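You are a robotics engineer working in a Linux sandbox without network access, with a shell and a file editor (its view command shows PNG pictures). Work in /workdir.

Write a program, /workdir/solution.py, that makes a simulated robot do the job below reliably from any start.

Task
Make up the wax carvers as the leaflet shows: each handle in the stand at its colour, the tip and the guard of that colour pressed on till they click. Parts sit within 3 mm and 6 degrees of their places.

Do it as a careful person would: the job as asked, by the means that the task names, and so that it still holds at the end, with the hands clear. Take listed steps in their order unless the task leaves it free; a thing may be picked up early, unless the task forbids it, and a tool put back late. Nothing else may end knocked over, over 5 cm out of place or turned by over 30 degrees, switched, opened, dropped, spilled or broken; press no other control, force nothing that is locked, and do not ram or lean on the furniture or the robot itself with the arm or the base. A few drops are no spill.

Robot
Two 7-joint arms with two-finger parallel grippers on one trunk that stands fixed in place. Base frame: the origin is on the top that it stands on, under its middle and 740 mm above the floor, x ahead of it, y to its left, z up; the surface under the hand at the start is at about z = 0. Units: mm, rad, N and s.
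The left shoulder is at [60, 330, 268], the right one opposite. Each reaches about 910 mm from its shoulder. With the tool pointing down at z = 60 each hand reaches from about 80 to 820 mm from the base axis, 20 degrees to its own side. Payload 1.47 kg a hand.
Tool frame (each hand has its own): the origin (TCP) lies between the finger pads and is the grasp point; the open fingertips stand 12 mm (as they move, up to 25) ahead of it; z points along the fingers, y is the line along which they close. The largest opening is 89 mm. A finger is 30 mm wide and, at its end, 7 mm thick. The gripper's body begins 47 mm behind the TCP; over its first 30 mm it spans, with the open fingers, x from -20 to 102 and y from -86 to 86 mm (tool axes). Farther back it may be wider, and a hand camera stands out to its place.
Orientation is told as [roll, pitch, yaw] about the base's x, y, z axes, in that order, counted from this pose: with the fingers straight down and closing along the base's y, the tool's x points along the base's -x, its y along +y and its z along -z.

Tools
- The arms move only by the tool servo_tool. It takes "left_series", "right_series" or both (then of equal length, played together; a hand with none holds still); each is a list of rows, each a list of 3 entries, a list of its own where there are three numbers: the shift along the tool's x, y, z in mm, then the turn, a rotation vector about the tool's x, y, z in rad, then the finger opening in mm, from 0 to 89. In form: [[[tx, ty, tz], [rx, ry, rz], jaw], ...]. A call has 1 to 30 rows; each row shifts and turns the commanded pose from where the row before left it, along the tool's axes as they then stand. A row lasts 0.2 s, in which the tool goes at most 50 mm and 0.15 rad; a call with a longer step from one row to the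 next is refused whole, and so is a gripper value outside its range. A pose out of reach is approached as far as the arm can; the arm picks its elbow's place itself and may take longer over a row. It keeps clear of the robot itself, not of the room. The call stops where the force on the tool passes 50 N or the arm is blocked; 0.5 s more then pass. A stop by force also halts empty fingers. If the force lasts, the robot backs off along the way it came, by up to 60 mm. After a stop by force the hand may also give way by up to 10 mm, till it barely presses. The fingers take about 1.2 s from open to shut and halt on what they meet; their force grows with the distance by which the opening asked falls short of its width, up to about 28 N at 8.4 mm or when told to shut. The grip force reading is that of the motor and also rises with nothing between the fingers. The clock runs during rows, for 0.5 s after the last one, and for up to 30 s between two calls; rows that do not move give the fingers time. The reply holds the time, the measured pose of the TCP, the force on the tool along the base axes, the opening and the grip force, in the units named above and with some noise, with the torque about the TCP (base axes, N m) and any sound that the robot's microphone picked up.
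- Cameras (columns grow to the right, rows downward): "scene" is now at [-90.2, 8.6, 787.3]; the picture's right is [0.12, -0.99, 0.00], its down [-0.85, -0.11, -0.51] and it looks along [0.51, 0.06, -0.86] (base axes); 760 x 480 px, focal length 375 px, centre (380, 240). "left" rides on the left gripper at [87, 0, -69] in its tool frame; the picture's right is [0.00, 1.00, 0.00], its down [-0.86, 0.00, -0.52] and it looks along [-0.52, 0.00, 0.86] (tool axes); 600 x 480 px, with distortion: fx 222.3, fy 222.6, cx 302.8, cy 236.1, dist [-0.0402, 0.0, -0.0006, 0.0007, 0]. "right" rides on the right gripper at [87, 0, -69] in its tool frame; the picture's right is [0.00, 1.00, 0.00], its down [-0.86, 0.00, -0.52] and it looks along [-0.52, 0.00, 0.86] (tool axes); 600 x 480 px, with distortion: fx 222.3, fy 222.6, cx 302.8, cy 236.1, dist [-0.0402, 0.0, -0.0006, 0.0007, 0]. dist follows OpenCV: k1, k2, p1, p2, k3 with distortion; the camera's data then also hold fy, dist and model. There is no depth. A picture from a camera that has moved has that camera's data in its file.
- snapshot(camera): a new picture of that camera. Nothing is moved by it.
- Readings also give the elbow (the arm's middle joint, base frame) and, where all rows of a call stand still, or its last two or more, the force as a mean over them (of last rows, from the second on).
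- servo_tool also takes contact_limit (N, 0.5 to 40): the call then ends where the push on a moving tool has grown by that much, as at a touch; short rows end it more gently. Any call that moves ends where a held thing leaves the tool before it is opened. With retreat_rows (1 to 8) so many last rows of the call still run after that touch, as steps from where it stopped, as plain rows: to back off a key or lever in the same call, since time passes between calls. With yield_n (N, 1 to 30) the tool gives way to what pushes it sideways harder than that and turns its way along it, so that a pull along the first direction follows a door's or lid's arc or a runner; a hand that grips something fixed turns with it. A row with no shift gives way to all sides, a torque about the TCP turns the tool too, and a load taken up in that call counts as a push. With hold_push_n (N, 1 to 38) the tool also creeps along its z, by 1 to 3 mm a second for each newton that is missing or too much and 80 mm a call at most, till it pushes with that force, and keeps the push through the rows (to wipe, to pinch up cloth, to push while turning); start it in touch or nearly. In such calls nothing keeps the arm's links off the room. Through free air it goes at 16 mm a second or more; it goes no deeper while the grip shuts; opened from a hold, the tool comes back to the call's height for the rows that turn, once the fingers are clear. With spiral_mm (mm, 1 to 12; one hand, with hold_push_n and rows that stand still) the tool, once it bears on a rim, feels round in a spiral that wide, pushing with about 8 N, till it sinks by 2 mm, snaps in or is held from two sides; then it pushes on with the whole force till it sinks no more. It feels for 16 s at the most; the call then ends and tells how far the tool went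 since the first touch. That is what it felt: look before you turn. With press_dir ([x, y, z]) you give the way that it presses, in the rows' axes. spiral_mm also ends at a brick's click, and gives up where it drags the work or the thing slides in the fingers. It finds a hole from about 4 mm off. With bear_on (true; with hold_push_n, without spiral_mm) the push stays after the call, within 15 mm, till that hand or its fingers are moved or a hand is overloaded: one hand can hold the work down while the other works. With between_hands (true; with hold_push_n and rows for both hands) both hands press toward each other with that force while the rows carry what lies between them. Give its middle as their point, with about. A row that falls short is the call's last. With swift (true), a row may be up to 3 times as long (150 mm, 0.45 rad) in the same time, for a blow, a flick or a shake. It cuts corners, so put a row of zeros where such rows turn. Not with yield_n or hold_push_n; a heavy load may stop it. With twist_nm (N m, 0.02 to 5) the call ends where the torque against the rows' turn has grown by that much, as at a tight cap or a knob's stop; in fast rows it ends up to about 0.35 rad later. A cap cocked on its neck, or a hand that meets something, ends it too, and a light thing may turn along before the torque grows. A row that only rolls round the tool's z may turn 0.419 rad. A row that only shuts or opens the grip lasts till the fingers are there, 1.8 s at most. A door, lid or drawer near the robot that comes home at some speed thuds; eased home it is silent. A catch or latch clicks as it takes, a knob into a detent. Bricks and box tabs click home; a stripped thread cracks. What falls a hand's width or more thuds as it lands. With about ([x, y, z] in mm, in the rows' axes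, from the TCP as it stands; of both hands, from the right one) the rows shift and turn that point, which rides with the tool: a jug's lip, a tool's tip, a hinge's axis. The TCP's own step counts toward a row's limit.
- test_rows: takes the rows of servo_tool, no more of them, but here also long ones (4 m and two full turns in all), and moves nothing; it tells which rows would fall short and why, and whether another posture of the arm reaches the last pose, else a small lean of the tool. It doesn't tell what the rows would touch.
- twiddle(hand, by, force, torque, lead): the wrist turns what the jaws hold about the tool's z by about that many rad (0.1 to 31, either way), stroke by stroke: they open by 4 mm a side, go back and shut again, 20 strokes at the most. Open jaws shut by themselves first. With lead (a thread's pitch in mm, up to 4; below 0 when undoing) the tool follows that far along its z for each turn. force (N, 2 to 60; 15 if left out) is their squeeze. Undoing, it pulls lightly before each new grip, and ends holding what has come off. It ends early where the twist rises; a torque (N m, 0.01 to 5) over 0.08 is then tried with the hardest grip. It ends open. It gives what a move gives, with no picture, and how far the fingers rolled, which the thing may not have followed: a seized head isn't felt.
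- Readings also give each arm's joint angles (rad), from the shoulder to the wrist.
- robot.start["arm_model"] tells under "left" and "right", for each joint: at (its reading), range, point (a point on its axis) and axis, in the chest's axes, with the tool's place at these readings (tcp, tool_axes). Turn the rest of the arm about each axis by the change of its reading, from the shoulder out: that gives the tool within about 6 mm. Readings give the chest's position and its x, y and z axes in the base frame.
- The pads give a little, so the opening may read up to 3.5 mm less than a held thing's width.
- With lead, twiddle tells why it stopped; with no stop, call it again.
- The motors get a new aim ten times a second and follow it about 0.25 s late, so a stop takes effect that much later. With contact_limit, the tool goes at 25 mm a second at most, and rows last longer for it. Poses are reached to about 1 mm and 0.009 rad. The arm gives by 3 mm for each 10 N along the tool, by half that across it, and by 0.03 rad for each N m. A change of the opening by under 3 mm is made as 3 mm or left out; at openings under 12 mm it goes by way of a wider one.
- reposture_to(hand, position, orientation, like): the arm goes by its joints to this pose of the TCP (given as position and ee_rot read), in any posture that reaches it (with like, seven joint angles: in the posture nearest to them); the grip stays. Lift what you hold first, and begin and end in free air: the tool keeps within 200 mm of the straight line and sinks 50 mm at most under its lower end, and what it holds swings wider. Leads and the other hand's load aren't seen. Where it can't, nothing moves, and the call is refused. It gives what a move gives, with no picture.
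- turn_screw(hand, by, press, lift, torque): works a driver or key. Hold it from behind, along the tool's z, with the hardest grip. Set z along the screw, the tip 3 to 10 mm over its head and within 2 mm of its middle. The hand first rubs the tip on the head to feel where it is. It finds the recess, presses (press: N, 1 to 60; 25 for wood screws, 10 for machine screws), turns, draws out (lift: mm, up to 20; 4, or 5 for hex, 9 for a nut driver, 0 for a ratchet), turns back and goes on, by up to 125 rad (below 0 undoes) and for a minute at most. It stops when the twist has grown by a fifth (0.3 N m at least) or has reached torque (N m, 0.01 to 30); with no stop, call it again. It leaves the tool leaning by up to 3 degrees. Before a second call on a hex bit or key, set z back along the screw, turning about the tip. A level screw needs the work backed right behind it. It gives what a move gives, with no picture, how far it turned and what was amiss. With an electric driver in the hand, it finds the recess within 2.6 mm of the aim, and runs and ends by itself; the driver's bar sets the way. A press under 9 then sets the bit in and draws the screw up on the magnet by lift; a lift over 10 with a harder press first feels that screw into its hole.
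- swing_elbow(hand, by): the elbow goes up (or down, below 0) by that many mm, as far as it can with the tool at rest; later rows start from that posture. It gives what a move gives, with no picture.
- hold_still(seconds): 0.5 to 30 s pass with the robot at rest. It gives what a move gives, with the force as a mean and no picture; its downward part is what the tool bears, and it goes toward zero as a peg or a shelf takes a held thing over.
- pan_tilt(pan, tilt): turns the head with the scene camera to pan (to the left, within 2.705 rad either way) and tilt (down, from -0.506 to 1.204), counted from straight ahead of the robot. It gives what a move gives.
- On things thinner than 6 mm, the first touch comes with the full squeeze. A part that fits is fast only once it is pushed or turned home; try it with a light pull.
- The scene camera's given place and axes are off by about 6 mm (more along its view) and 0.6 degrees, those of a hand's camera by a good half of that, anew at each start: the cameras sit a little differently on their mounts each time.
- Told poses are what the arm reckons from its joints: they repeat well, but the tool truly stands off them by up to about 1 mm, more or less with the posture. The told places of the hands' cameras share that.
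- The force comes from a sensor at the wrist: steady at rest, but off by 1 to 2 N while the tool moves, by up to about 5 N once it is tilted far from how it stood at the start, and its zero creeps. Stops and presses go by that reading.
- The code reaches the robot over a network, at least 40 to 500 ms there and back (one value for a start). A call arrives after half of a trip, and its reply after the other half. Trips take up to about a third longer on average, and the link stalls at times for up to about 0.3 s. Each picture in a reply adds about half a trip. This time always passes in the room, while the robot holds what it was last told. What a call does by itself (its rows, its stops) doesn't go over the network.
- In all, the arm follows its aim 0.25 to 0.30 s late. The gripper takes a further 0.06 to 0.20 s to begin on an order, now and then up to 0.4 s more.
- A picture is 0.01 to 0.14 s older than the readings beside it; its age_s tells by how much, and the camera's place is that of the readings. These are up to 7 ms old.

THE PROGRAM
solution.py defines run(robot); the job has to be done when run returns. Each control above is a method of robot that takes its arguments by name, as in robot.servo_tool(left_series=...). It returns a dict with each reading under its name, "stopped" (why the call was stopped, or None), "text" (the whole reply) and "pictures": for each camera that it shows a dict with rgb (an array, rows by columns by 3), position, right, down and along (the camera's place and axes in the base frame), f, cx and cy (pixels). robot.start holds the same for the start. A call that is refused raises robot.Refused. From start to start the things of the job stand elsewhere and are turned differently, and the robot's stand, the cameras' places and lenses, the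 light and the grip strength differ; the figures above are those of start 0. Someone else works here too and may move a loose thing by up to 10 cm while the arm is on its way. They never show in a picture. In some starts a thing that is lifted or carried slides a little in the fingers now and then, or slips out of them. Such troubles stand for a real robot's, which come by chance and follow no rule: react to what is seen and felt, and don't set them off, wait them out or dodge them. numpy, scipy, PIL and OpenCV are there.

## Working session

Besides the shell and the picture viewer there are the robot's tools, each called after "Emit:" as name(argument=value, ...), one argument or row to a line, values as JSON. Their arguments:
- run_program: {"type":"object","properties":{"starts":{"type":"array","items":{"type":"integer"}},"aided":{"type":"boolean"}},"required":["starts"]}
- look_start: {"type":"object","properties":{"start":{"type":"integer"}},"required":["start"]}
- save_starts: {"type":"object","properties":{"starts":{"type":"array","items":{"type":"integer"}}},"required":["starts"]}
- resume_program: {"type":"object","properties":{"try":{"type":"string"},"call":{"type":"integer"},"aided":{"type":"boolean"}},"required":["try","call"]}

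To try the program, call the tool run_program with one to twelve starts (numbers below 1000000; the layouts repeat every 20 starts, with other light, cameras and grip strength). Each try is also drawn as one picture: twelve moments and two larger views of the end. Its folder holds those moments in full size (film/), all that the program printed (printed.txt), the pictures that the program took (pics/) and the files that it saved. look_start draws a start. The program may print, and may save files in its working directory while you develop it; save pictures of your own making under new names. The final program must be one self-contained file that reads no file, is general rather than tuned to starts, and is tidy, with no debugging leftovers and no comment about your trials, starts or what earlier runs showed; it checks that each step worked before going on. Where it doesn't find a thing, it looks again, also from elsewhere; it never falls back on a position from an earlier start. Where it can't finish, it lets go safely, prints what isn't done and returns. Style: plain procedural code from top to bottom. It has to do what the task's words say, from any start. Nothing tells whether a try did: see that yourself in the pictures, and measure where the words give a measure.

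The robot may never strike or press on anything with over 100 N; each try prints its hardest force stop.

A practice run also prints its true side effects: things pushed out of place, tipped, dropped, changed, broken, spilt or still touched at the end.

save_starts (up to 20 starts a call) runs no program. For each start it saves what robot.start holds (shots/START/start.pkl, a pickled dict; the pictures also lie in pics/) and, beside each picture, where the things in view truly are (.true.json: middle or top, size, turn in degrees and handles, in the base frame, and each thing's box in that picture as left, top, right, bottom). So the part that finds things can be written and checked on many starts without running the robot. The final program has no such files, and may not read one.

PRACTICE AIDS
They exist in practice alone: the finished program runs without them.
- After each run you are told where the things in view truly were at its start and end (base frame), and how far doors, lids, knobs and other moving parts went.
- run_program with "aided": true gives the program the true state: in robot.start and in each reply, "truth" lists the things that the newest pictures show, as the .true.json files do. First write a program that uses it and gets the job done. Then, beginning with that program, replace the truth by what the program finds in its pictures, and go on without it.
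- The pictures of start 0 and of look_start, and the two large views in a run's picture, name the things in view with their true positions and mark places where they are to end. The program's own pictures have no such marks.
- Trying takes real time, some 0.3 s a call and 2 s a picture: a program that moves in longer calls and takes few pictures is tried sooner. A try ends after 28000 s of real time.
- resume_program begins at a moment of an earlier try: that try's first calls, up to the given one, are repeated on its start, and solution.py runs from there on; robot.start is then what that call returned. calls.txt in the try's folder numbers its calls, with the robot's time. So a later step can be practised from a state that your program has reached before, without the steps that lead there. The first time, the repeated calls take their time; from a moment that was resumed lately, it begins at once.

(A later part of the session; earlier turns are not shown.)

```bash
cd /workdir && cat src/70_plan.py src/80_look.py
```

```text
# ---------------------------------------------------------------- choosing grips
# A grip is a part's foot and axis in the tool's axes.

SEAT = {"handle": 10.0, "tip": 96.0, "guard": 93.0}       # height of a part's foot when it is home
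RIM = {"handle": STAND_TOP, "tip": 107.0, "guard": 150.0}  # height of the top of what takes it
WIDTH = {"handle": 13.0, "tip": 10.0, "guard": 16.0}
OPENINGS = {"handle": (30, 22), "tip": (28, 19), "guard": (32, 26, 22)}
HOVER = 70.0


def grip_at(pitch, along, depth, shift=0.0):
    """The part's point this far along it lies at (shift, 0, depth). At a pitch of 0 degrees the hand is end on, over its top."""
    axis = np.array([np.sin(np.radians(pitch)), 0, -np.cos(np.radians(pitch))])
    return np.array([shift, 0, depth]) - along * axis, axis


def end_grips(kind):
    """Grips with which a part can be set in, each with its cost. A leaning hand reaches nearer to its arm's foot."""
    if kind == "tip":
        return [(0, grip_at(0, 18, 19.5)), (1.2, grip_at(25, 19.5, 20, -9)), (1.2, grip_at(-25, 19.5, 20, 9)), (3, grip_at(0, 23.5, 19.5)),
                (3.5, grip_at(36, 19.5, 20, -10)), (4.5, grip_at(47, 19.5, 20.5, -10)),
                (4, grip_at(-14, 20.5, 22, -7)), (5, grip_at(-18, 22, 22, -7)), (6.5, grip_at(-22, 23.3, 22, -7.5)), (9, grip_at(-26, 24.6, 22, -8))]
    along = {"handle": 87, "guard": 56}[kind]
    return [(0, grip_at(0, along, 0))] + [(cost, grip_at(pitch, along - 6, 7)) for cost, pitch in ((1.2, 25), (1.2, -25), (3.5, 45))]


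def side_grips(kind, alongs):
    """Grips across a lying part, each with its cost; the fingertips pass its axis as far as what it lies on allows."""
    grips = []
    for rank, along in enumerate(alongs):
        for extra, below in enumerate({"handle": (10, 5), "tip": (4,), "guard": (6.5, 4.5)}[kind]):
            for tilt in (0, 20, -20, 35, -35) if along > SHAPES[kind][0][1] or kind != "tip" else (0,):
                rise, level = abs(np.sin(np.radians(tilt))), np.cos(np.radians(tilt))
                inset = min(9, below / 2 / rise) if tilt else 15
                depth = 25 - (below - inset * rise) / level
                grips += [(0.3 * rank + 0.8 * extra + abs(tilt) / 20, grip_at(side * (90 - tilt), along, depth, side * np.sign(tilt) * (15 - inset)))
                          for side in (1, -1)]
    return grips


def is_end_on(grip):
    return grip[1][2] < -0.62


def pose_for(grip, foot, axis, toward):
    """The tool pose that has a part there in this grip; the hand, or end on its camera, is on the side named."""
    axes = frame(toward, axis) @ frame(X if is_end_on(grip) else -Z, grip[1]).T
    return foot - axes @ grip[0], axes


def drawn_back(pose, distance=HOVER):
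    return pose[0] - distance * pose[1][:, 2], pose[1]


def raised(pose, rise):
    return pose[0] + rise * Z, pose[1]


def hole_of(hand, part):
    return arms[hand]["holes"][world["hole"][part["colour"]]] * [1, 1, 0]


def plan_setting(hand, part, grip):
    """The heading of the hand's camera with which it can set a part in, or None."""
    hole, kind = hole_of(hand, part), part["kind"]
    rest = bulk(OTHER[hand], PARKED)
    neighbours = np.vstack([NO_BALLS] + [part_balls(other) for other in resting_parts() if other["colour"] != part["colour"]])
    for angle in np.radians([0, 20, -20, 45, -45, 70, -70, 95, -95, 180, 135, -135]):
        poses = [pose_for(grip, hole + z * Z, Z, heading(angle)) for z in (RIM[kind] + 60, SEAT[kind])]
        balls = placed(np.vstack([PALM, finger_balls(OPENINGS[kind][0])]), *poses[1])
        if min(gap_to_solids(balls, solids()), gap_to_balls(balls, neighbours)) > 4 and plan_posture(hand, poses, 30, rest) is not None:
            return heading(angle)
    return None


def plan_takings(giver, part, grip):
    """The ways, best first, in which the other hand can take a held part end on: its grip, opening and pose in the giver's axes."""
    holding = np.vstack([PALM, finger_balls(WIDTH[part["kind"]] + 2)])
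    jaw, ways = OPENINGS[part["kind"]][0], []
    for cost, end_grip in end_grips(part["kind"]):
        found = []
        for extra, toward in ((0, Y), (0, -Y), (0.4, Z), (0.5, -Z)):
            pose = pose_for(end_grip, *grip, toward)
            if gap_to_balls(placed(finger_balls(jaw), *pose), holding) > 0.5 and gap_to_balls(placed(PALM, *pose), holding) > 12:
                found.append((cost + extra, end_grip, jaw, pose))
        if found and plan_setting(OTHER[giver], part, end_grip) is not None:
            ways += found
    return [way[1:] for way in sorted(ways, key=lambda way: way[0])]


def plan_meeting(giver, part, grip):
    """Where the giver holds a part out, as low as there is room: both arms' postures and the taker's grip, opening and side. Else None."""
    taker, middle = OTHER[giver], grip[0] + 45 * grip[1]
    takings, load = plan_takings(giver, part, grip), part_balls(dict(part, foot=grip[0], axis=grip[1]))
    onward = -np.pi / 2 if giver == "left" else np.pi / 2
    places = [(x, y, z) for z in (150, 200, 250, 300) for x, y in ((340, 0), (270, 0), (400, 0), (330, 130), (330, -130))]
    for end_grip, jaw, (position, axes) in takings[:6]:
        both = np.vstack([PALM, finger_balls(jaw), load, placed(np.vstack([PALM, finger_balls(jaw)]), position, axes)])
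        for place, swing in [(place, swing) for swing in (0, 0.5, -0.5) for place in places]:
            turned = frame(heading(onward + swing), -Z) @ frame(Z - axes[:, 2], Z + axes[:, 2]).T
            giving = (place - turned @ middle, turned)
            taking = (giving[0] + turned @ position, turned @ axes)
            if thing_gap(placed(both, *giving), part) < 25:
                continue
            hands = np.vstack([placed(PALM, *taking), placed(PALM, *drawn_back(taking))])
            angles = plan_posture(giver, [giving, drawn_back(giving, 50)], jaw, hands, 10)
            waiting = None if angles is None else plan_posture(taker, [drawn_back(taking), taking], jaw, bulk(giver, angles), 10)
            if waiting is not None:
                return angles, waiting, end_grip, jaw, taking[1][:, 0]
    return None


def surroundings(part):
    """What a resting part lies on, the solids beside it and the balls of the parts near it."""
    under = specks(middle_of(part) - (WIDTH[part["kind"]] / 2 + 2.5) * Z)
    beds = [solid for solid in solids() if gap_to_solids(under, [solid]) < 0 or solid is world["solids"]["table"]]
    beside = [solid for solid in solids() if gap_to_solids(under, [solid]) >= 0 and solid is not world["solids"]["table"]]
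    return beds, beside, np.vstack([NO_BALLS] + [part_balls(other) for other in resting_parts(part) if np.linalg.norm(other["foot"] - part["foot"]) < 260])


def pick_options(part):
    """The ways to take a resting part that leave the hand clear: (cost, use, grip, opening, side), where use is what can follow."""
    kind, axis = part["kind"], part["axis"]
    if axis[2] > 0.8:
        ways = [(cost, "set", grip, jaw, heading(angle)) for cost, grip in end_grips(kind) for jaw in OPENINGS[kind][:2]
                for angle in np.arange(0, 2 * np.pi, np.pi / 12)]
    else:
        low, high = {"handle": ((43, 30, 18), (58, 72)), "tip": ((1,), (18,)), "guard": ((12, 7, 2), (22, 32, 44, 56))}[kind]
        ways = [(cost + extra, use, grip, jaw, Z) for use, extra, alongs in (("pass", 0, low), ("move", 8, high))
                for cost, grip in side_grips(kind, alongs) for jaw in OPENINGS[kind]]
        if kind == "guard":
            ways += [(7 + abs(shift) / 9 + abs(lean) * 3 + depth / 4, "move", (np.array([shift, -31.5 * side, depth]), side * Y), 75, turn(lean * axis) @ Z)
                     for shift in (0, 9, -9, 13, -13) for side in (1, -1) for lean in (0, 0.15, -0.15, 0.4, -0.4, 0.8, -0.8) for depth in (13, 15.5)]
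    beds, beside, near = surroundings(part)
    options = []
    for cost, use, grip, jaw, toward in ways:
        pose = pose_for(grip, part["foot"], axis, toward)
        shut = 63 if jaw > 63 else WIDTH[kind]
        fingers, palm = placed(np.vstack([finger_balls(jaw), finger_balls(shut)]), *pose), placed(PALM, *pose)
        if gap_to_solids(fingers, beds) < 0.3:
            continue
        gap = min(min(gap_to_solids(balls, beside), gap_to_balls(balls, near)) - margin for balls, margin in ((fingers, 0), (palm, 6)))
        if gap > -0.5:
            play = (jaw - shut) / 2
            options.append((cost + 5 / (gap + 1.5) + 4 / play + (9 if gap < 0.8 else 0), use, grip, jaw, toward))
    return options


def plan_pick(part):
    """The best way to take a resting part so that the job can go on from there: (cost, hand, use, grip, opening, side), or None."""
    options = []
    for cost, use, grip, jaw, toward in pick_options(part):
        position, axes = pose_for(grip, part["foot"], part["axis"], toward)
        for hand in HANDS:
            reach = np.linalg.norm((position - arms[hand]["points"][0])[:2])
            twist = np.arccos(np.clip(unit(axes[:, 0] * [1, 1, 0]) @ heading(outward(hand, position)), -1, 1))
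            doubt = sum(1.5 + 3 * np.allclose(axis, grip[1]) for used, axis in part["failed"] if used == hand)
            options.append((cost + doubt + abs(reach - 350) / 400 + 0.1 * twist ** 2, hand, use, grip, jaw, toward))
    goes_on, reached = {}, {}
    for option in sorted(options, key=lambda option: option[0]):
        _, hand, use, grip, jaw, toward = option
        pose, key = pose_for(grip, part["foot"], part["axis"], toward), (hand, *grip[0], *grip[1])
        if not goes_on.get(key, True) or not reached.get((*key, *toward), True):
            continue
        reached[(*key, *toward)] = plan_posture(hand, [drawn_back(pose), pose], jaw, bulk(OTHER[hand], PARKED), 10) is not None
        if reached[(*key, *toward)]:
            goes_on[key] = use == "move" or {"set": plan_setting, "pass": plan_meeting}[use](hand, part, grip) is not None
            if goes_on[key]:
                return option
    return None


def rolls(part):
    """Ways to roll a lying part with the end of the shut fingers set on its top: (the part as rolled, [(cost, first pose, last pose), ...])."""
    for side, far in product((1, -1), (25, 18, 13, 9, 6, 4.5, 3)):
        away, strokes = side * unit(np.cross(Z, part["axis"])), []
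        for lean, tilt, flip in product((0, 0.13, 0.26, 0.4), (0, 0.45, -0.45, 0.8, -0.8), (1, -1)):
            face, normal = (turn(lean * np.cross(Z, away)) @ direction for direction in (away, Z))
            axes = frame(flip * face, -normal) @ turn(tilt * X)
            touching = np.array([flip * (far + 0.5 - 15), 7 * np.sign(tilt), 25])
            first = middle_of(part) + WIDTH[part["kind"]] / 2 * normal - axes @ touching
            strokes.append((4 * lean + 2 * abs(tilt) - 0.3 * flip, (first, axes), (first + far * (away + face), axes)))
        yield dict(part, foot=part["foot"] + far * away), strokes


def pushes(part, is_free):
    """Ways to push a lying part by its end with the shut fingers, along its axis or along what bars that way; told like the rolls."""
    radius, length, shut = WIDTH[part["kind"]] / 2, SHAPES[part["kind"]][-1][1], finger_balls(0)
    for side, swerve in product((1, -1), (0, 0.2, -0.2, 0.4, -0.4)):
        if swerve and is_free(dict(part, foot=part["foot"] + side * 35 * part["axis"])):
            continue
        end, away = part["foot"] + length * part["axis"] * (side < 0), turn(swerve * Z) @ unit(side * part["axis"] * [1, 1, 0])
        starts = []
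        for quarter, ahead, aside in product(range(4), (0, -0.4, 0.4, -0.75), (0, 0.25, -0.25, 0.5, -0.5)):
            axes = turn(ahead * np.cross(Z, away) + aside * away) @ frame(turn(quarter * np.pi / 2 * Z) @ away, -Z)
            balls = placed(shut, -25 * axes[:, 2], axes)
            drop = (balls[:, 3] - balls[:, 2]).max()
            front = (balls[:, :3] @ away + balls[:, 3])[balls[:, 2] - balls[:, 3] + drop < 2 * radius].max()
            for off in np.array([0, 1, -1]) * (10 if quarter % 2 else 5) if drop < radius - 1.5 or aside == 0 else ():
                first = end - (front + 4) * away + off * np.cross(Z, away) + (drop + 2 - radius) * Z - 25 * axes[:, 2]
                starts.append((2 * abs(ahead) + 3 * abs(aside) + 3 * abs(swerve) + 0.3 * (quarter % 2 == 0) + 0.5 * (off != 0), (first, axes)))
        for far in (100, 65, 35):
            yield (dict(part, foot=end + (far + length * (side < 0)) * away, axis=side * away),
                   [(cost + far / 50, first, (first[0] + (far + 4) * away, first[1])) for cost, first in starts])


def plan_nudge(part, worth):
    """A stroke of the shut fingers after which a lying part is easier to take, with a grip that costs less than worth.

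    Returns (hand, whether it is a roll, first pose, last pose, the part as moved), or None.
    """
    beds, beside, near = surroundings(part)
    body, shut, feet = part_balls(part), finger_balls(0), np.vstack([CAMERA_POST] + [bulk(hand, PARKED)[:3] for hand in HANDS])

    def gap(balls):
        return np.minimum(gap_to_solids(balls, beside), gap_to_balls(balls, near))

    def crowding(balls):
        gaps = [gap_to_solids(balls, [solid]) for solid in beside] + [gap_to_balls(balls, near), gap_to_balls(balls, feet) / 2]
        return (1 / (np.array(gaps) - slack + 10).clip(2) ** 2).sum()

    def is_free(moved):
        return gap(np.linspace(body, part_balls(moved), 9)).min() > slack - 2

    def is_clear(first, last):
        passed = np.pad([first[0] + 20 * Z, *np.linspace(first[0], last[0], 5)], ((0, 0), (0, 1)))[:, None]
        fingers, palm = (placed(shape, 0, first[1]) + passed for shape in (shut, PALM))
        return gap(fingers).min() > slack + 0.8 and gap(palm).min() > slack + 5 and gap_to_solids(fingers, beds).min() > 1
    slack, options = min(gap(body), 0), []
    for rolling, moves in ((True, rolls(part)), (False, pushes(part, is_free))):
        for moved, strokes in moves:
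            gain = 1 - crowding(part_balls(moved)) / crowding(body)
            if gain > 0.05 and is_free(moved):
                strokes = [stroke for stroke in strokes if is_clear(*stroke[1:])]
                grip = min([option[0] for option in pick_options(moved)] + [30]) if strokes else worth
                options += [(cost + grip / 2 - 10 * gain, rolling, first, last, moved) for cost, first, last in strokes if grip < worth]
    for option in sorted(options, key=lambda option: option[0])[:150]:
        first, last = option[2:4]
        for hand in sorted(HANDS, key=lambda hand: abs(np.linalg.norm(first[0] - arms[hand]["points"][0]) - 420)):
            if plan_posture(hand, [raised(first, 50), first, last], 0, bulk(OTHER[hand], PARKED), 10) is not None:
                return hand, *option[1:]
    return None


# ---------------------------------------------------------------- looking round

def look_twice(place, distance, first=None):
    """Two slanting views of a place from different sides, by the hand named or the nearer one, else by the other."""
    first = first or nearer_hand(place)
    views = []
    for hand in (first, OTHER[first]):
        park(OTHER[hand])
        for swing in (0.8, -0.8):
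            view = look_at(hand, place, distance, swing, -0.25, views)
            if view is None:
                break
            views.append(view)
            if len(views) == 2:
                return views
    return views


def look_over(hand, places):
    """Views of the table from high up; the places are given for the left hand and mirrored for the right."""
    park(OTHER[hand])
    views = [look_at(hand, np.array([x, y if hand == "left" else -y, 0.0]), 330, 0, 0.25) for x, y in places]
    return [view for view in views if view]


def lost_parts():
    return [part for kind in ("handle", "guard", "tip") for part in world["parts"].values()
            if part["kind"] == kind and "foot" not in part and "hand" not in part]


def find_parts(parts, views, middle=(320, 0), reach=(360, 620)):
    """Looks for these parts in the views and notes the ones found."""
    places = colour_spots(views, {part["colour"] for part in parts}, middle, reach)
    for part in parts:
        part.update(search(part, views, places[part["colour"]]) or {})


def forget(part):
    """Notes that a part's place is no longer known."""
    part.update(last=part.pop("foot", part.get("last")), home=False, failed=[])


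def look_for_lost():
    """Looks for the parts whose places aren't known: in the stand, round where they last were, then over the whole table."""
    views = []
    for part in lost_parts():
        seated = dict(part, foot=hole_of("left", part) + SEAT[part["kind"]] * Z, axis=Z)
        if "grip" in part and np.linalg.norm((part["last"] - seated["foot"])[:2]) < 25 and is_seen(seated, look_twice(middle_of(seated), 180)):
            part.update(seated, unpressed=True)
        if part.get("last") is not None and "foot" not in part:
            views += look_twice(part["last"] * [1, 1, 0], 280)
            find_boards(views, [kind for kind, board in world["boards"].items() if has_moved(board, views)], part["last"], 280)
            find_parts(lost_parts(), views, part["last"], 220)
    for places in (((330, 190), (300, 400), (330, 0)), ((150, 140), (480, 330), (460, 120), (200, 520))):
        for hand in HANDS[::-1]:
            if lost_parts():
                views += look_over(hand, places)
                park(hand)
                find_parts(lost_parts(), views + [snap("scene")])


def has_moved(board, views):
    """Whether the views show the bare table where a board was."""
    points = board["foot"] + np.outer(np.linspace(-80, 80, 9), board["axis"])[None] + 6 * Z
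    return max([sample(view, share(view, "table"), points).sum() for view in views], default=0) > 2.5


def is_bare(part, views):
    """Whether a view shows the table or wood where a part's paint should be."""
    middle = middle_of(part)[None, None]
    return any(sample(view, share(view, "table") + share(view, "wood") - share(view, part["colour"]), middle)[0, 0] > 0.6 for view in views)


def refresh(part, views):
    """Fits a part and the things round it anew to close views. What has been moved is looked for near by."""
    place = middle_of(part)
    for kind, board in list(world["boards"].items()):
        if has_moved(board, views):
            find_boards(views, [kind], board["foot"], 240)
        elif gap_to_solids(specks(place), board_solids(board)) < 70:
            fit = refine(board, views, [2 * X, 2 * Y], [0.015 * Z])
            if fit["match"] > match_of(board, views) + 0.02:
                world["boards"][kind] = fit
    gone = []
    for other in resting_parts():
        if not other["home"] and np.linalg.norm(middle_of(other) - place) < 110:
            fit = refit(other, views)
            if other is part and LEAST_MATCH < fit["match"] < GOOD_MATCH:
                afresh = search(part, views, colour_spots(views, [part["colour"]], place, 50)[part["colour"]])
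                fit = afresh if afresh and afresh["match"] > fit["match"] + 0.05 else fit
            if fit["match"] > LEAST_MATCH:
                other.update(fit)
            elif other is part or is_bare(other, views):
                forget(other)
                gone.append(other)
    if gone:
        find_parts(gone, views, place, 200)


def survey():
    """Finds the room, the cameras' true places, the stand with its colours, the boards and the parts."""
    head = develop("scene", link["robot"].start["pictures"]["scene"])
    for pan, tilt in ((0.0, 1.05), (0.15, 0.95), (-0.15, 1.15), (None, None)):
        if find_room(head):
            break
        if pan is None:
            raise RuntimeError("the stand isn't in sight")
        command("pan_tilt", pan=pan, tilt=tilt)
        head = snap("scene")
    world["solids"]["things not yet found"] = np.array([[0, 0, 1, 55.0]])
    for hand in HANDS:
        park(hand)
    head, views, of_stand = snap("scene"), [], []
    for hand in HANDS:
        park(OTHER[hand])
        of_stand += calibrate(hand)
        views += look_over(hand, ((330, 190), (300, 390)))
    read_dots(of_stand)
    fit = fit_mount([head], stand_known=True)
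    if fit is not None:
        world["mounts"]["scene"] = fit[3:]
        head = remounted(head, fit[3:])
        find_walls(head)
    views += of_stand + [head]
    find_boards(views, BOARDS, (300, 0), (330, 600))
    tell_boards_apart(views)
    for board in sorted(world["boards"].values(), key=lambda board: board["foot"][1]):
        views += look_twice(board["foot"] + 20 * Z, 200)
    del world["solids"]["things not yet found"]
    find_parts(lost_parts(), views)
    look_for_lost()


def watch(hand, places, blind):
    """Brings a hand's camera to see two places from a side that is well off the blind heading. Returns whether it could."""
    place, other = np.mean(places, axis=0), OTHER[hand]
    hiding = placed(np.vstack([PALM, finger_balls(16)]), *arms[other]["aim"])
    hiding = np.vstack([hiding] + [part_balls(part) for part in resting_parts() if np.linalg.norm((part["foot"] - place)[:2]) > 20])
    working = np.vstack([bulk(other, posture(other)) + [0, 0, rise, 0] for rise in (0, 35, -50)])
    own_side, ways = outward(hand, place) + np.pi, []
    for angle in own_side + np.radians(np.arange(-90, 91, 15)):
        for rise in np.radians([18, 28, 42]):
            sight = -np.cos(rise) * heading(angle) - np.sin(rise) * Z
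            for distance in (175, 210, 250):
                cost = 4 * (heading(angle) @ blind) ** 2 + rise + distance / 80 + 0.3 * (angle - own_side) ** 2
                ways += [(cost + extra, sight, distance, up) for extra, up in ((0, Z), (0.2, np.cross(Z, sight)), (0.2, np.cross(sight, Z)), (0.3, -Z))]
    for _, sight, distance, up in sorted(ways, key=lambda way: way[0])[:250]:
        eye, axes = place - distance * sight, frame(up, sight) @ frame(X, CAMERA_AIM).T
        pose = (eye - axes @ CAMERA_AT, axes)
        balls = hand_balls(hand, pose)
        if min(gap_to_balls(beads(eye, end, 2, 4), hiding) for end in places) > 0 and gap_to_balls(balls, hiding) > 25 and thing_gap(balls) > 20:
            if go_to_posture(hand, plan_posture(hand, [pose], other=working, least=18)):
                return True
    return False


def shows_socket(handle, views):
    return any(find_socket(view, handle["foot"] + 97 * Z, Z) is not None for view in views)


def is_seen(part, views):
    """Whether a part is seen where it should stand in the stand, which hides much of a handle and changes its colour."""
    guess = dict(part, trust=0.5, looks=("paint", "brass"))
    fit = refine(guess, views, [1.5 * X, 1.5 * Y, Z], [0.01 * X, 0.01 * Y], tries=64) if views else guess
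    match = max((match_of(dict(fit, trust=0.0), [view]) for view in views), default=0)
    link["dbg"] = [match]
    return match > (0.13 if part["kind"] == "handle" else 0.3)
```

```bash
cd /workdir && cat src/60_find.py src/40_see.py
```

```text
# ---------------------------------------------------------------- finding the parts

LEAST_MATCH = 0.33   # a fit that shows less of its outline than this is not believed
GOOD_MATCH = 0.44    # one that shows more leaves no doubt


def edge_match(view, look, points, normals, depth, band, joint=False, trust=0.0):
    """How clearly the view shows the edge of something of that look at each point, from 0 to 1.

    Normals point out of it. At a joint, what lies beyond the edge may have the same look.
    Trust is the share that an edge of any colour gets, for shade and the light off the stand change colours.
    """
    width = np.maximum(band, np.linalg.norm(points - view["position"], axis=-1, keepdims=True) / view["matrix"][0, 0])
    inner, core, outer = (project(view, points + normals * step).astype(np.float32) for step in (-np.minimum(width, depth), -depth, width))
    colours = [cv2.remap(view["rgb"], pixels, None, cv2.INTER_LINEAR) for pixels in (inner, outer)]
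    step = np.abs(colours[0] - colours[1]).sum(-1) / ((colours[0] + colours[1]).sum(-1) + 40)
    match = step / (step + 0.1) * (colours[1][..., 0] > 0)
    if look == "steel":
        return match
    own = [cv2.remap(share(view, look), pixels, None, cv2.INTER_LINEAR) for pixels in (inner, core, outer)]
    return match * (trust + (1 - trust) * np.maximum(np.maximum(own[0], own[1]) - np.where(joint, 0, own[2]), 0))


def board_match(view, board, feet, axes, band):
    """For each guessed pose of a board, how much of its outline the view shows."""
    length, width, top = BOARDS[board["kind"]]
    feet, axes = feet[:, None], axes[:, None]
    long, short = np.linspace(-0.46, 0.46, 14) * length, np.linspace(-0.35, 0.35, 5) * width
    along = np.r_[long, long, np.repeat([-length / 2, length / 2], 5)][:, None]
    aside = np.r_[np.repeat([-width / 2, width / 2], 14), short, short][:, None]
    normals = np.fix(along * 2 / length) * axes + np.fix(aside * 2 / width) * np.cross(Z, axes)
    points = feet + along * axes + aside * np.cross(Z, axes)
    points[..., 2] = top * (((points - view["position"]) * normals).sum(-1) > 0)
    return edge_match(view, "wood", points, normals, 5.0, band).mean(1)


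def outline_match(view, part, feet, axes, band):
    """For each guessed pose of a part, how much of its coloured outline the view shows, from 0 to 1."""
    if part["kind"] in BOARDS:
        return board_match(view, part, feet, axes, band)
    shape, matches = SHAPES[part["kind"]], []
    feet, axes = feet[:, None], axes[:, None]
    trust = part.get("trust", 0.3 * (part["kind"] == "handle") * (axes[..., 2] > 0.8))
    for index, (low, high, radius, look) in enumerate(shape):
        if look not in part.get("looks", ("paint", "brass", "steel")):
            continue
        count = int(np.clip((high - low) / 4.5, 2, 9))
        arc = np.linspace(-0.7, 0.7, 5)
        along = np.r_[np.tile(np.linspace(low + 1.5, high - 1.5, count), 2), np.repeat([low, high], 5)][:, None]
        aside = np.r_[np.repeat([-1, 1], count), arc, arc][:, None]
        end = np.r_[np.zeros(2 * count), np.repeat([-1, 1], 5)][:, None]
        centres = feet + along * axes
        ray = unit(centres - view["position"])
        facing = (ray * axes).sum(-1, keepdims=True)
        side = unit(np.cross(axes, ray))
        onward, near = np.cross(ray, side), np.cross(axes, side)
        at_window = (part["kind"] == "guard") & (end == (1 if index == 0 else -1))
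        bulge = np.sqrt(1 - aside ** 2)
        points = centres + radius * (aside * side + bulge * near * np.where(at_window, 1, np.sign(end * facing)))
        normals = unit(aside * side * np.where(at_window, 0, np.where(end == 0, 1, np.abs(facing))) + end * bulge * onward)
        rounded = (end != 0) & ~at_window & (look == "paint")
        points = points - normals * rounded * bulge * ROUNDING[part["kind"]] * (np.abs(facing) + np.sqrt(1 - facing ** 2) - 1)
        depth = np.where(end == 0, 0.7 * radius, min(0.7 * radius, (high - low) / 2))
        at_ferrule = (part["kind"] == "handle") & (end[:, 0] == (1 if index == 0 else -1))
        match = edge_match(view, part["colour"] if look == "paint" else look, points, normals, depth, band, at_ferrule, trust)
        matches.append(match[:, np.r_[:2 * count, 2 * count + 1:2 * count + (4 if index == 0 else 1)]] if look == "steel" else match)
    return np.hstack(matches).mean(1)


def sharpness(view, place):
    """Pixels per mm at a place; nothing where the view doesn't show it."""
    return in_picture(view, place, 8) * view["matrix"][0, 0] / np.linalg.norm(place - view["position"], axis=-1)


def sharpest(views, place, count=5):
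    return sorted(views, key=lambda view: -sharpness(view, place))[:count]


def match_of(thing, views):
    """How well the views bear a thing's pose out; of many views, the two worst may have it hidden."""
    matches = [outline_match(view, thing, thing["foot"][None], thing["axis"][None], 1.5)[0] for view in views]
    return np.sort(matches)[-max(2, len(views) - 2):].mean()


def refine(thing, views, shifts, tilts, pivot=None, tries=160):
    """The thing moved to where it best fits the views. Shifts and tilts are the ways it may be off, each by about that much."""
    pivot = middle_of(thing) if pivot is None else pivot
    ways = np.array([[*shift, 0, 0, 0] for shift in shifts] + [[0, 0, 0, *tilt] for tilt in tilts])
    weights = np.array([sharpness(view, middle_of(thing)) for view in views]) + 1e-6
    mean, spread, band = np.zeros(len(ways)), np.eye(len(ways)), np.linalg.norm(shifts, axis=1).max() * 0.7

    def posed(amounts):
        turns = turn(amounts @ ways[:, 3:])
        return pivot + amounts @ ways[:, :3] + turns @ (thing["foot"] - pivot), turns @ thing["axis"]
    for _ in range(10):
        amounts = DICE.multivariate_normal(mean, spread, tries)
        scores = weights @ [outline_match(view, thing, *posed(amounts), band) for view in views] / weights.sum()
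        best = amounts[np.argsort(0.003 * (amounts ** 2).sum(1) - scores)[:tries // 8]]
        spread = 0.3 * spread + 0.7 * (best - mean).T @ (best - mean) / len(best)
        mean, band = best.mean(0), band * 0.72
    feet, axes = posed(mean[None])
    fit = dict(thing, foot=feet[0], axis=axes[0])
    return dict(fit, match=match_of(fit, views))


def fixtures():
    return [faces for name, faces in world["solids"].items() if name in ("stand", "leaflet", "back wall", "left wall")]


def find_boards(views, kinds, middle, reach):
    """Looks for the loose wooden boards within reach of a place; the clearest is taken first."""
    grid = level_grid(middle, reach, 12, 3)
    weights = [sharpness(view, grid) for view in views]
    evidence = sum(weight * sample(view, share(view, "wood") - share(view, "table"), grid) for view, weight in zip(views, weights)) / (sum(weights) + 0.1)
    kinds = list(kinds)
    while kinds:
        taken = fixtures() + [board_solids(board)[0] for kind, board in world["boards"].items() if kind not in kinds]
        free = np.where(gap_to_solids(specks(grid * [1, 1, 0]), taken) > 6, evidence, -0.5)
        fits = []
        for kind in kinds:
            _, place, angle = best_match(free, grid, np.radians(np.arange(0, 180, 4)), 120, slab_pattern(*BOARDS[kind][:2], 12))
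            fits.append(refine({"kind": kind, "foot": place * [1, 1, 0], "axis": heading(angle)}, sharpest(views, place, 6), [5 * X, 5 * Y], [0.04 * Z]))
        best = max(fits, key=lambda fit: fit["match"])
        if best["match"] < 0.15:
            break
        world["boards"][best["kind"]] = best
        kinds.remove(best["kind"])


def block_places(board):
    """Where the feet of the five tips stand in the tip block."""
    return board["foot"] + np.outer(np.arange(-80, 81, 40), board["axis"]) + 9 * Z


def tell_boards_apart(views):
    """The tip block and the guard board differ in height alone, so the one that shows more collars is taken as the block."""
    def collars(kind):
        places = block_places(world["boards"][kind])[None] + 18 * Z
        return sum(sample(view, share(view, colour), places).sum() for view in sharpest(views, places[0, 2]) for colour in COLOURS)
    pair = ("tip block", "guard board")
    if all(kind in world["boards"] for kind in pair) and collars(pair[1]) > collars(pair[0]):
        for kind, board in zip(pair, [world["boards"][kind] for kind in pair[::-1]]):
            world["boards"][kind] = refine(dict(board, kind=kind), sharpest(views, board["foot"], 6), [3 * X, 3 * Y], [0.02 * Z])


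def colour_spots(views, colours, middle, reach):
    """For each colour, the places near the table at which several views agree on it, the clearest first."""
    grid = np.array([level_grid(middle, reach, z, 3) for z in (7, 18, 28, STAND_TOP + 7)])
    total, votes, voters = 0.3, dict.fromkeys(colours, 0), dict.fromkeys(colours, 0)
    for view in views:
        pixels, weight = project(view, grid).astype(np.float32), sharpness(view, grid) ** 2
        total = total + weight
        for colour in colours:
            seen = np.array([cv2.remap(share(view, colour), level, None, cv2.INTER_LINEAR) for level in pixels])
            votes[colour], voters[colour] = votes[colour] + weight * seen, voters[colour] + (seen > 0.3)
    free, found = gap_to_solids(specks(grid), fixtures()) > 2, {}
    for colour in colours:
        clear = ndimage.uniform_filter(votes[colour] / total * (voters[colour] >= 2) * free, (1, 2, 2))
        peaks = (clear == ndimage.maximum_filter(clear, (7, 5, 5))) & (clear > 0.08)
        found[colour] = grid[peaks][np.argsort(-clear[peaks])]
    return found


def settle(part, views):
    """Fits a part anew as lying level or standing upright, if that is nearly how it is, and beds it on what is under it."""
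    lean = 0.5 if part["kind"] == "tip" else 0.11
    if abs(part["axis"][2]) < lean:
        axis, tilts = unit(part["axis"] * [1, 1, 0]), [0.06 * Z]
    elif part["axis"][2] > np.cos(2 * lean):
        axis, tilts = Z, []
    else:
        return part
    fit = refine(dict(part, foot=middle_of(part) - np.mean(painted_length(part)[:2]) * axis, axis=axis), views, 2 * np.eye(3), tilts, tries=96)
    beds = np.array([0, 12, 20, STAND_TOP]) + (painted_length(part)[2] if tilts else 0)
    beds = {"handle": np.r_[beds, 23], "tip": beds if tilts else np.array([9]), "guard": beds}[part["kind"]]
    off = beds[np.argmin(np.abs(beds - fit["foot"][2]))] - fit["foot"][2]
    return dict(fit, foot=fit["foot"] + off * (abs(off) < 2.5 or not tilts and abs(off) < 5) * Z)


def refit(part, views):
    """Fits a resting part anew to close views. A lying one that fits poorly is also tried level, and a guard end for end."""
    def fitted(axis):
        guess = dict(part, foot=middle_of(part) - np.mean(painted_length(part)[:2]) * axis, axis=axis)
        return settle(refine(guess, views, 2.5 * np.eye(3), 0.05 * across(axis)), views)
    fits = [fitted(part["axis"])]
    if fits[0]["match"] < 0.5 and abs(part["axis"][2]) < 0.8:
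        level = unit(part["axis"] * [1, 1, 0])
        fits += [fitted(axis) for axis in ([level, -level, -part["axis"]] if part["kind"] == "guard" else [level])]
    fit = max(fits, key=lambda fit: fit["match"] + 0.02 * (fit["axis"][2] == 0))
    return right_way_round(fit, views) if part["kind"] == "tip" else fit


def is_borne(part):
    """Whether a loose part rests on something, neither sunk into it nor afloat. A tip stands only in its block."""
    upright = part["axis"][2] > 0.8
    sunk = gap_to_solids(specks(middle_of(part)), solids()) < (-4 if upright else 1.5)
    afloat = thing_gap(part_balls(part), part) > 5
    return not (sunk or afloat or upright and part["kind"] == "tip")


def search_block(part, views):
    """The best fit of a tip as standing in the tip block."""
    taken = [other["foot"] for other in resting_parts(part) if other["kind"] == "tip"]
    fits = [refine(dict(part, foot=foot, axis=Z), sharpest(views, foot), [2 * X, 2 * Y], [], tries=48)
            for foot in block_places(world["boards"]["tip block"]) if all(np.linalg.norm(foot - other) > 10 for other in taken)]
    return max(fits, key=lambda fit: fit["match"], default={"match": 0})


def search(part, views, places):
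    """The best fit of a loose part at one of these spots of its colour, or None. A tip that was never lifted is looked for in its block first."""
    in_block = [search_block(part, views)] if part["kind"] == "tip" and "tip block" in world["boards"] else []
    in_block = [fit for fit in in_block if fit["match"] > LEAST_MATCH]
    if in_block and "grip" not in part:
        return in_block[0]
    others = np.vstack([NO_BALLS] + [part_balls(other) for other in resting_parts(part)
                                     if other["colour"] == part["colour"] or other["home"] or other["match"] > GOOD_MATCH])
    low, high, _ = painted_length(part)
    axes = np.array([heading(angle) for angle in np.arange(0, 2 * np.pi, np.pi / 16)] + [Z])
    steps = np.linspace(low + 4, high - 4, int((high - low) / 5))
    axes, steps = np.repeat(axes, len(steps), 0), np.tile(steps, len(axes))[:, None]
    guesses = []
    for place in places[gap_to_balls(specks(places), others) > 3][:12]:
        near, feet = sharpest(views, place), place - steps * axes
        scores = np.sort([outline_match(view, part, feet, axes, 4) for view in near], axis=0)[-3:].mean(0) * (feet[:, 2] > -4)
        for chosen in (axes[:, 2] > 0.5, axes[:, 2] < 0.5, axes @ axes[scores.argmax()] < -0.5):
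            best = np.argmax(scores * chosen)
            guesses.append((scores[best] * chosen[best], near, dict(part, foot=feet[best], axis=axes[best])))
    fits = [settle(refine(guess, near, 4 * np.eye(3), 0.12 * across(guess["axis"]), tries=96), near)
            for _, near, guess in sorted(guesses, key=lambda guess: -guess[0])[:6]]
    fits = [fit for fit in fits if fit["match"] > LEAST_MATCH and gap_to_balls(specks(middle_of(fit)), others) > 1 and is_borne(fit)]
    fit = max(fits + in_block, key=lambda fit: fit["match"], default=None)
    return fit and right_way_round(fit, views)


def right_way_round(part, views):
    """A lying part, turned end for end if the views show it the other way round."""
    middle = middle_of(part)
    if part["axis"][2] > 0.8 or part["kind"] == "guard" or part["kind"] == "handle" and part["colour"] != "yellow":
        return part
    if part["kind"] == "tip":
        lead, pivot = stem_side(part, sharpest(views, middle, 4)), middle
    else:
        fellows = [other["axis"] @ part["axis"] for other in resting_parts() if other["kind"] == "handle" and other["colour"] != "yellow"
                   and abs(other["axis"] @ part["axis"]) > 0.98 and abs(other["foot"][2] - part["foot"][2]) < 3 < part["foot"][2] - 15]
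        lead, pivot = sum(fellows) or gleam_side(part, sharpest(views, middle, 4)), part["foot"] + 48.5 * part["axis"]
    return part if lead > 0 else dict(part, foot=2 * pivot - part["foot"], axis=-part["axis"])


def strip(view, part, alongs, asides):
    """The colours on a grid that lies along a part's axis and faces the camera."""
    side = unit(np.cross(part["axis"], middle_of(part) - view["position"]))
    return sample(view, view["rgb"], part["foot"] + np.asarray(alongs)[:, None, None] * part["axis"] + np.asarray(asides)[:, None] * side)


def stem_side(tip, views):
    """Above 0 if a tip's long stem is seen where its axis points, below 0 if on the other side of its collar."""
    def streak(view, alongs):
        light = np.log(strip(view, tip, alongs, np.arange(-6, 6.1, 0.5)) + 15)
        left, centre, right = light[:, :-12], light[:, 6:-6], light[:, 12:]
        return np.median(np.minimum(np.abs(centre - left), np.abs(centre - right)).sum(-1).max(1))
    beyond = np.arange(20, 31.0)
    return sum(streak(view, 18 + beyond) - streak(view, 18 - beyond) for view in views)


def gleam_side(handle, views):
    """Above 0 if the end that a yellow handle's axis points to is the ferrule, which has the paint's colour but not its evenness."""
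    marks = []
    for view in views:
        foot, low, high, top = (strip(view, handle, start + np.arange(0, 7, 2), np.linspace(-5.5, 5.5, 9)).mean(0) for start in (4, 16, 73, 87))
        marks.append(np.abs(top - high).sum() / (top + high + 1).sum() - np.abs(foot - low).sum() / (foot + low + 1).sum())
    return np.mean(marks)


def find_socket(view, top, axis):
    """Where the view shows the dark socket in a ferrule's end, within 5 mm of this place; else None."""
    steps, (first, second) = np.arange(-10, 10.1, 0.25), across(axis)
    grid = top + steps[:, None, None] * first + steps[:, None] * second
    light = sample(view, view["rgb"], grid)[..., :2].mean(-1)
    brass = sample(view, np.maximum(share(view, "brass"), share(view, "wood")), grid)
    soft, ring = ndimage.gaussian_filter(np.log(light + 8), 1.5), [np.round(15 * heading(angle)[:2]).astype(int) for angle in np.arange(12) * np.pi / 6]
    darker = np.sort([np.roll(soft, shift, (0, 1)) for shift in ring], axis=0)[1] - ndimage.gaussian_filter(soft, 2.5)
    darker *= (np.mean([np.roll(brass, shift, (0, 1)) for shift in ring], axis=0) > 0.4) * (np.linalg.norm(grid - top, axis=-1) < 5)
    if darker.max() < 0.17:
        return None
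    centre = grid[np.unravel_index(darker.argmax(), darker.shape)]
    for _ in range(3):
        radius = np.linalg.norm(grid - centre, axis=-1)
        rim, pit = np.percentile(light[np.abs(radius - 3.75) < 0.4], 25), light[radius < 1.5].min()
        weights = np.clip((rim - light) / max(rim - pit, 1) - 0.3, 0, 0.3) * (radius < 3.2) + 1e-9 * (radius < 1)
        centre = (weights[..., None] * grid).sum((0, 1)) / weights.sum()
    return centre


# ---------------------------------------------------------------- pictures

TABLE_TINT = np.array([-0.15, 0.0, -0.34])   # log of the table's colour against its green
CAMERA_AT, CAMERA_AIM = np.array([87.0, 0.0, -69.0]), np.array([-0.37, 0.0, 0.93])   # in the tool's axes; the aim clears the fingers
# Hue in linear light (degrees), how far from it still counts, and the least saturation. Light off the wood warms yellow to amber.
LOOKS = {"red": (1, 6.5, 0.3), "brown": (13, 6, 0.33), "wood": (26.5, 7, 0.33), "yellow": (37, 5.5, 0.66), "amber": (31, 6, 0.79),
         "brass": (34, 9, 0.66), "table": (100, 42, 0.13), "blue": (222, 22, 0.27), "purple": (290, 42, 0.25)}


def develop(camera, picture):
    """A picture with its colours balanced on the table and its camera's place corrected."""
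    rgb = cv2.GaussianBlur(picture["rgb"].astype(np.float32), (0, 0), 0.6) + 1
    tint = np.log(rgb[::4, ::4] / rgb[::4, ::4, 1:2]).reshape(-1, 3)
    table = (tint[:, 0] < 0) & (tint[:, 2] < -0.15) & (tint.sum(1) < -0.3) & (rgb[::4, ::4, 1].ravel() > 50)
    if table.mean() > 0.1:
        world["casts"].setdefault(camera, []).append(TABLE_TINT - np.median(tint[table], axis=0))
    rgb *= np.exp(np.median(world["casts"].get(camera, [np.zeros(3)]), axis=0))
    view = {"camera": camera, "rgb": rgb, "shares": {}, "lens": np.array(picture.get("dist", np.zeros(5)), float),
            "hue": cv2.cvtColor((rgb / 255) ** 2.2 * 255, cv2.COLOR_RGB2HSV)[..., 0], "saturation": 1 - rgb.min(2) / rgb.max(2),
            "matrix": np.array([[picture["f"], 0, picture["cx"]], [0, picture.get("fy", picture["f"]), picture["cy"]], [0, 0, 1]]),
            "told": (np.array(picture["position"], float),
                     Rotation.from_matrix(np.column_stack([picture[k] for k in ("right", "down", "along")])).as_matrix())}
    return remounted(view, world["mounts"].get(camera, np.zeros(6)))


def remounted(view, mount):
    """The view with its camera shifted and turned on its mount (in the camera's own axes)."""
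    position, axes = view["told"]
    return dict(view, position=position + axes @ mount[:3], axes=axes @ turn(mount[3:]))


def snap(camera):
    return develop(camera, command("snapshot", camera=camera)["pictures"][camera])


def look_at(hand, place, distance, swing=0.0, lean=0.0, unlike=()):
    """A hand's picture of a place, from another side than the views named; or None.

    At no swing the camera is on the far side; with lean it looks more steeply down.
    """
    for change, further, slant in product((0, 0.4, -0.4, 0.9, -0.9, 1.5, -1.5, 2.2, -2.2, 3.1), (0, 50, 110), (lean, 0.0, -0.35)):
        axes = frame(heading(outward(hand, place) + swing + change), -Z) @ turn(slant * Y)
        pose = (place - axes @ ((distance + further) * CAMERA_AIM + CAMERA_AT), axes)
        differs = all(unit(place - view["position"]) @ axes @ CAMERA_AIM < 0.94 for view in unlike)
        if differs and thing_gap(hand_balls(hand, pose)) > 22 and travel(hand, [pose]):
            return snap(hand)
    return None


def share(view, look):
    """For each pixel, from 0 to 1, how well it has that look."""
    if look not in view["shares"]:
        hue, spread, least = LOOKS[look]
        off = ((view["hue"] - hue + 180) % 360 - 180) / spread
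        match = np.clip(2.5 - 2 * np.abs(off), 0, 1) * np.clip((view["saturation"] - least) / 0.12 + 0.5, 0, 1) * np.clip(view["rgb"].max(2) / 10 - 1.2, 0, 1)
        view["shares"][look] = np.maximum(match, share(view, "amber")) if look == "yellow" else match
    return view["shares"][look]


def project(view, points):
    """Pixels of points; those behind the camera or far beside it land outside the picture."""
    local = (np.asarray(points, float) - view["position"]) @ view["axes"]
    depth = np.maximum(local[..., 2], np.hypot(local[..., 0], local[..., 1]) / 2.4 + 1e-6)
    x, y = local[..., 0] / depth, local[..., 1] / depth
    k1, k2, p1, p2, k3 = view["lens"]
    r2 = x * x + y * y
    gain = 1 + r2 * (k1 + r2 * (k2 + r2 * k3))
    bent = np.stack([x * gain + 2 * p1 * x * y + p2 * (r2 + 2 * x * x), y * gain + p1 * (r2 + 2 * y * y) + 2 * p2 * x * y], -1)
    return bent * np.diag(view["matrix"])[:2] + view["matrix"][:2, 2]


def in_picture(view, points, margin=3):
    pixels = project(view, points)
    return ((pixels > margin) & (pixels < np.array(view["rgb"].shape[1::-1]) - margin)).all(-1)


def sight_lines(view, pixels):
    flat = cv2.undistortPoints(np.ascontiguousarray(pixels, float).reshape(-1, 1, 2), view["matrix"], view["lens"])[:, 0]
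    return unit(np.column_stack([flat, np.ones(len(flat))]) @ view["axes"].T)


def on_level(view, pixels, z):
    """Where the sight lines through pixels meet a level plane."""
    lines = sight_lines(view, pixels)
    return view["position"] + lines * (z - view["position"][2]) / np.minimum(lines[:, 2:], -1e-3)


def sample(view, image, points):
    """An image of the view's size, read where it shows a table of points (rows, columns, 3)."""
    return cv2.remap(image, project(view, points).astype(np.float32), None, cv2.INTER_LINEAR)


def level_grid(middle, reach, z, cell):
    """Points on a level plane round a middle; rows go along x and columns along y."""
    x, y = (middle[i] + cell * np.arange(-int(side / cell), int(side / cell) + 1) for i, side in enumerate(np.broadcast_to(reach, 2)))
    return np.stack(np.broadcast_arrays(x[:, None], y[None], float(z)), -1)


def best_match(evidence, grid, angles, reach, pattern, favour=0.0):
    """Slides and turns a pattern(along, aside) of weights over a level map; returns the best score, place and angle."""
    offsets = level_grid((0, 0), reach, 0, grid[1, 0, 0] - grid[0, 0, 0])
    best = (-np.inf, None, None)
    for angle in angles:
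        weights = pattern(offsets @ heading(angle), offsets @ heading(angle + np.pi / 2))
        weights = weights / np.where(weights > 0, weights[weights > 0].sum(), -weights[weights < 0].sum())
        scores = cv2.filter2D(evidence.astype(np.float32), -1, weights.astype(np.float32), borderType=cv2.BORDER_CONSTANT) + favour
        if scores.max() > best[0]:
            best = (scores.max(), grid[np.unravel_index(scores.argmax(), scores.shape)], angle)
    return best


def slab_pattern(length, width, rim):
    def pattern(along, aside):
        outside = np.maximum(np.abs(along) - length / 2, np.abs(aside) - width / 2)
        return np.clip(-outside, -1, 1) * (outside < rim)
    return pattern
```

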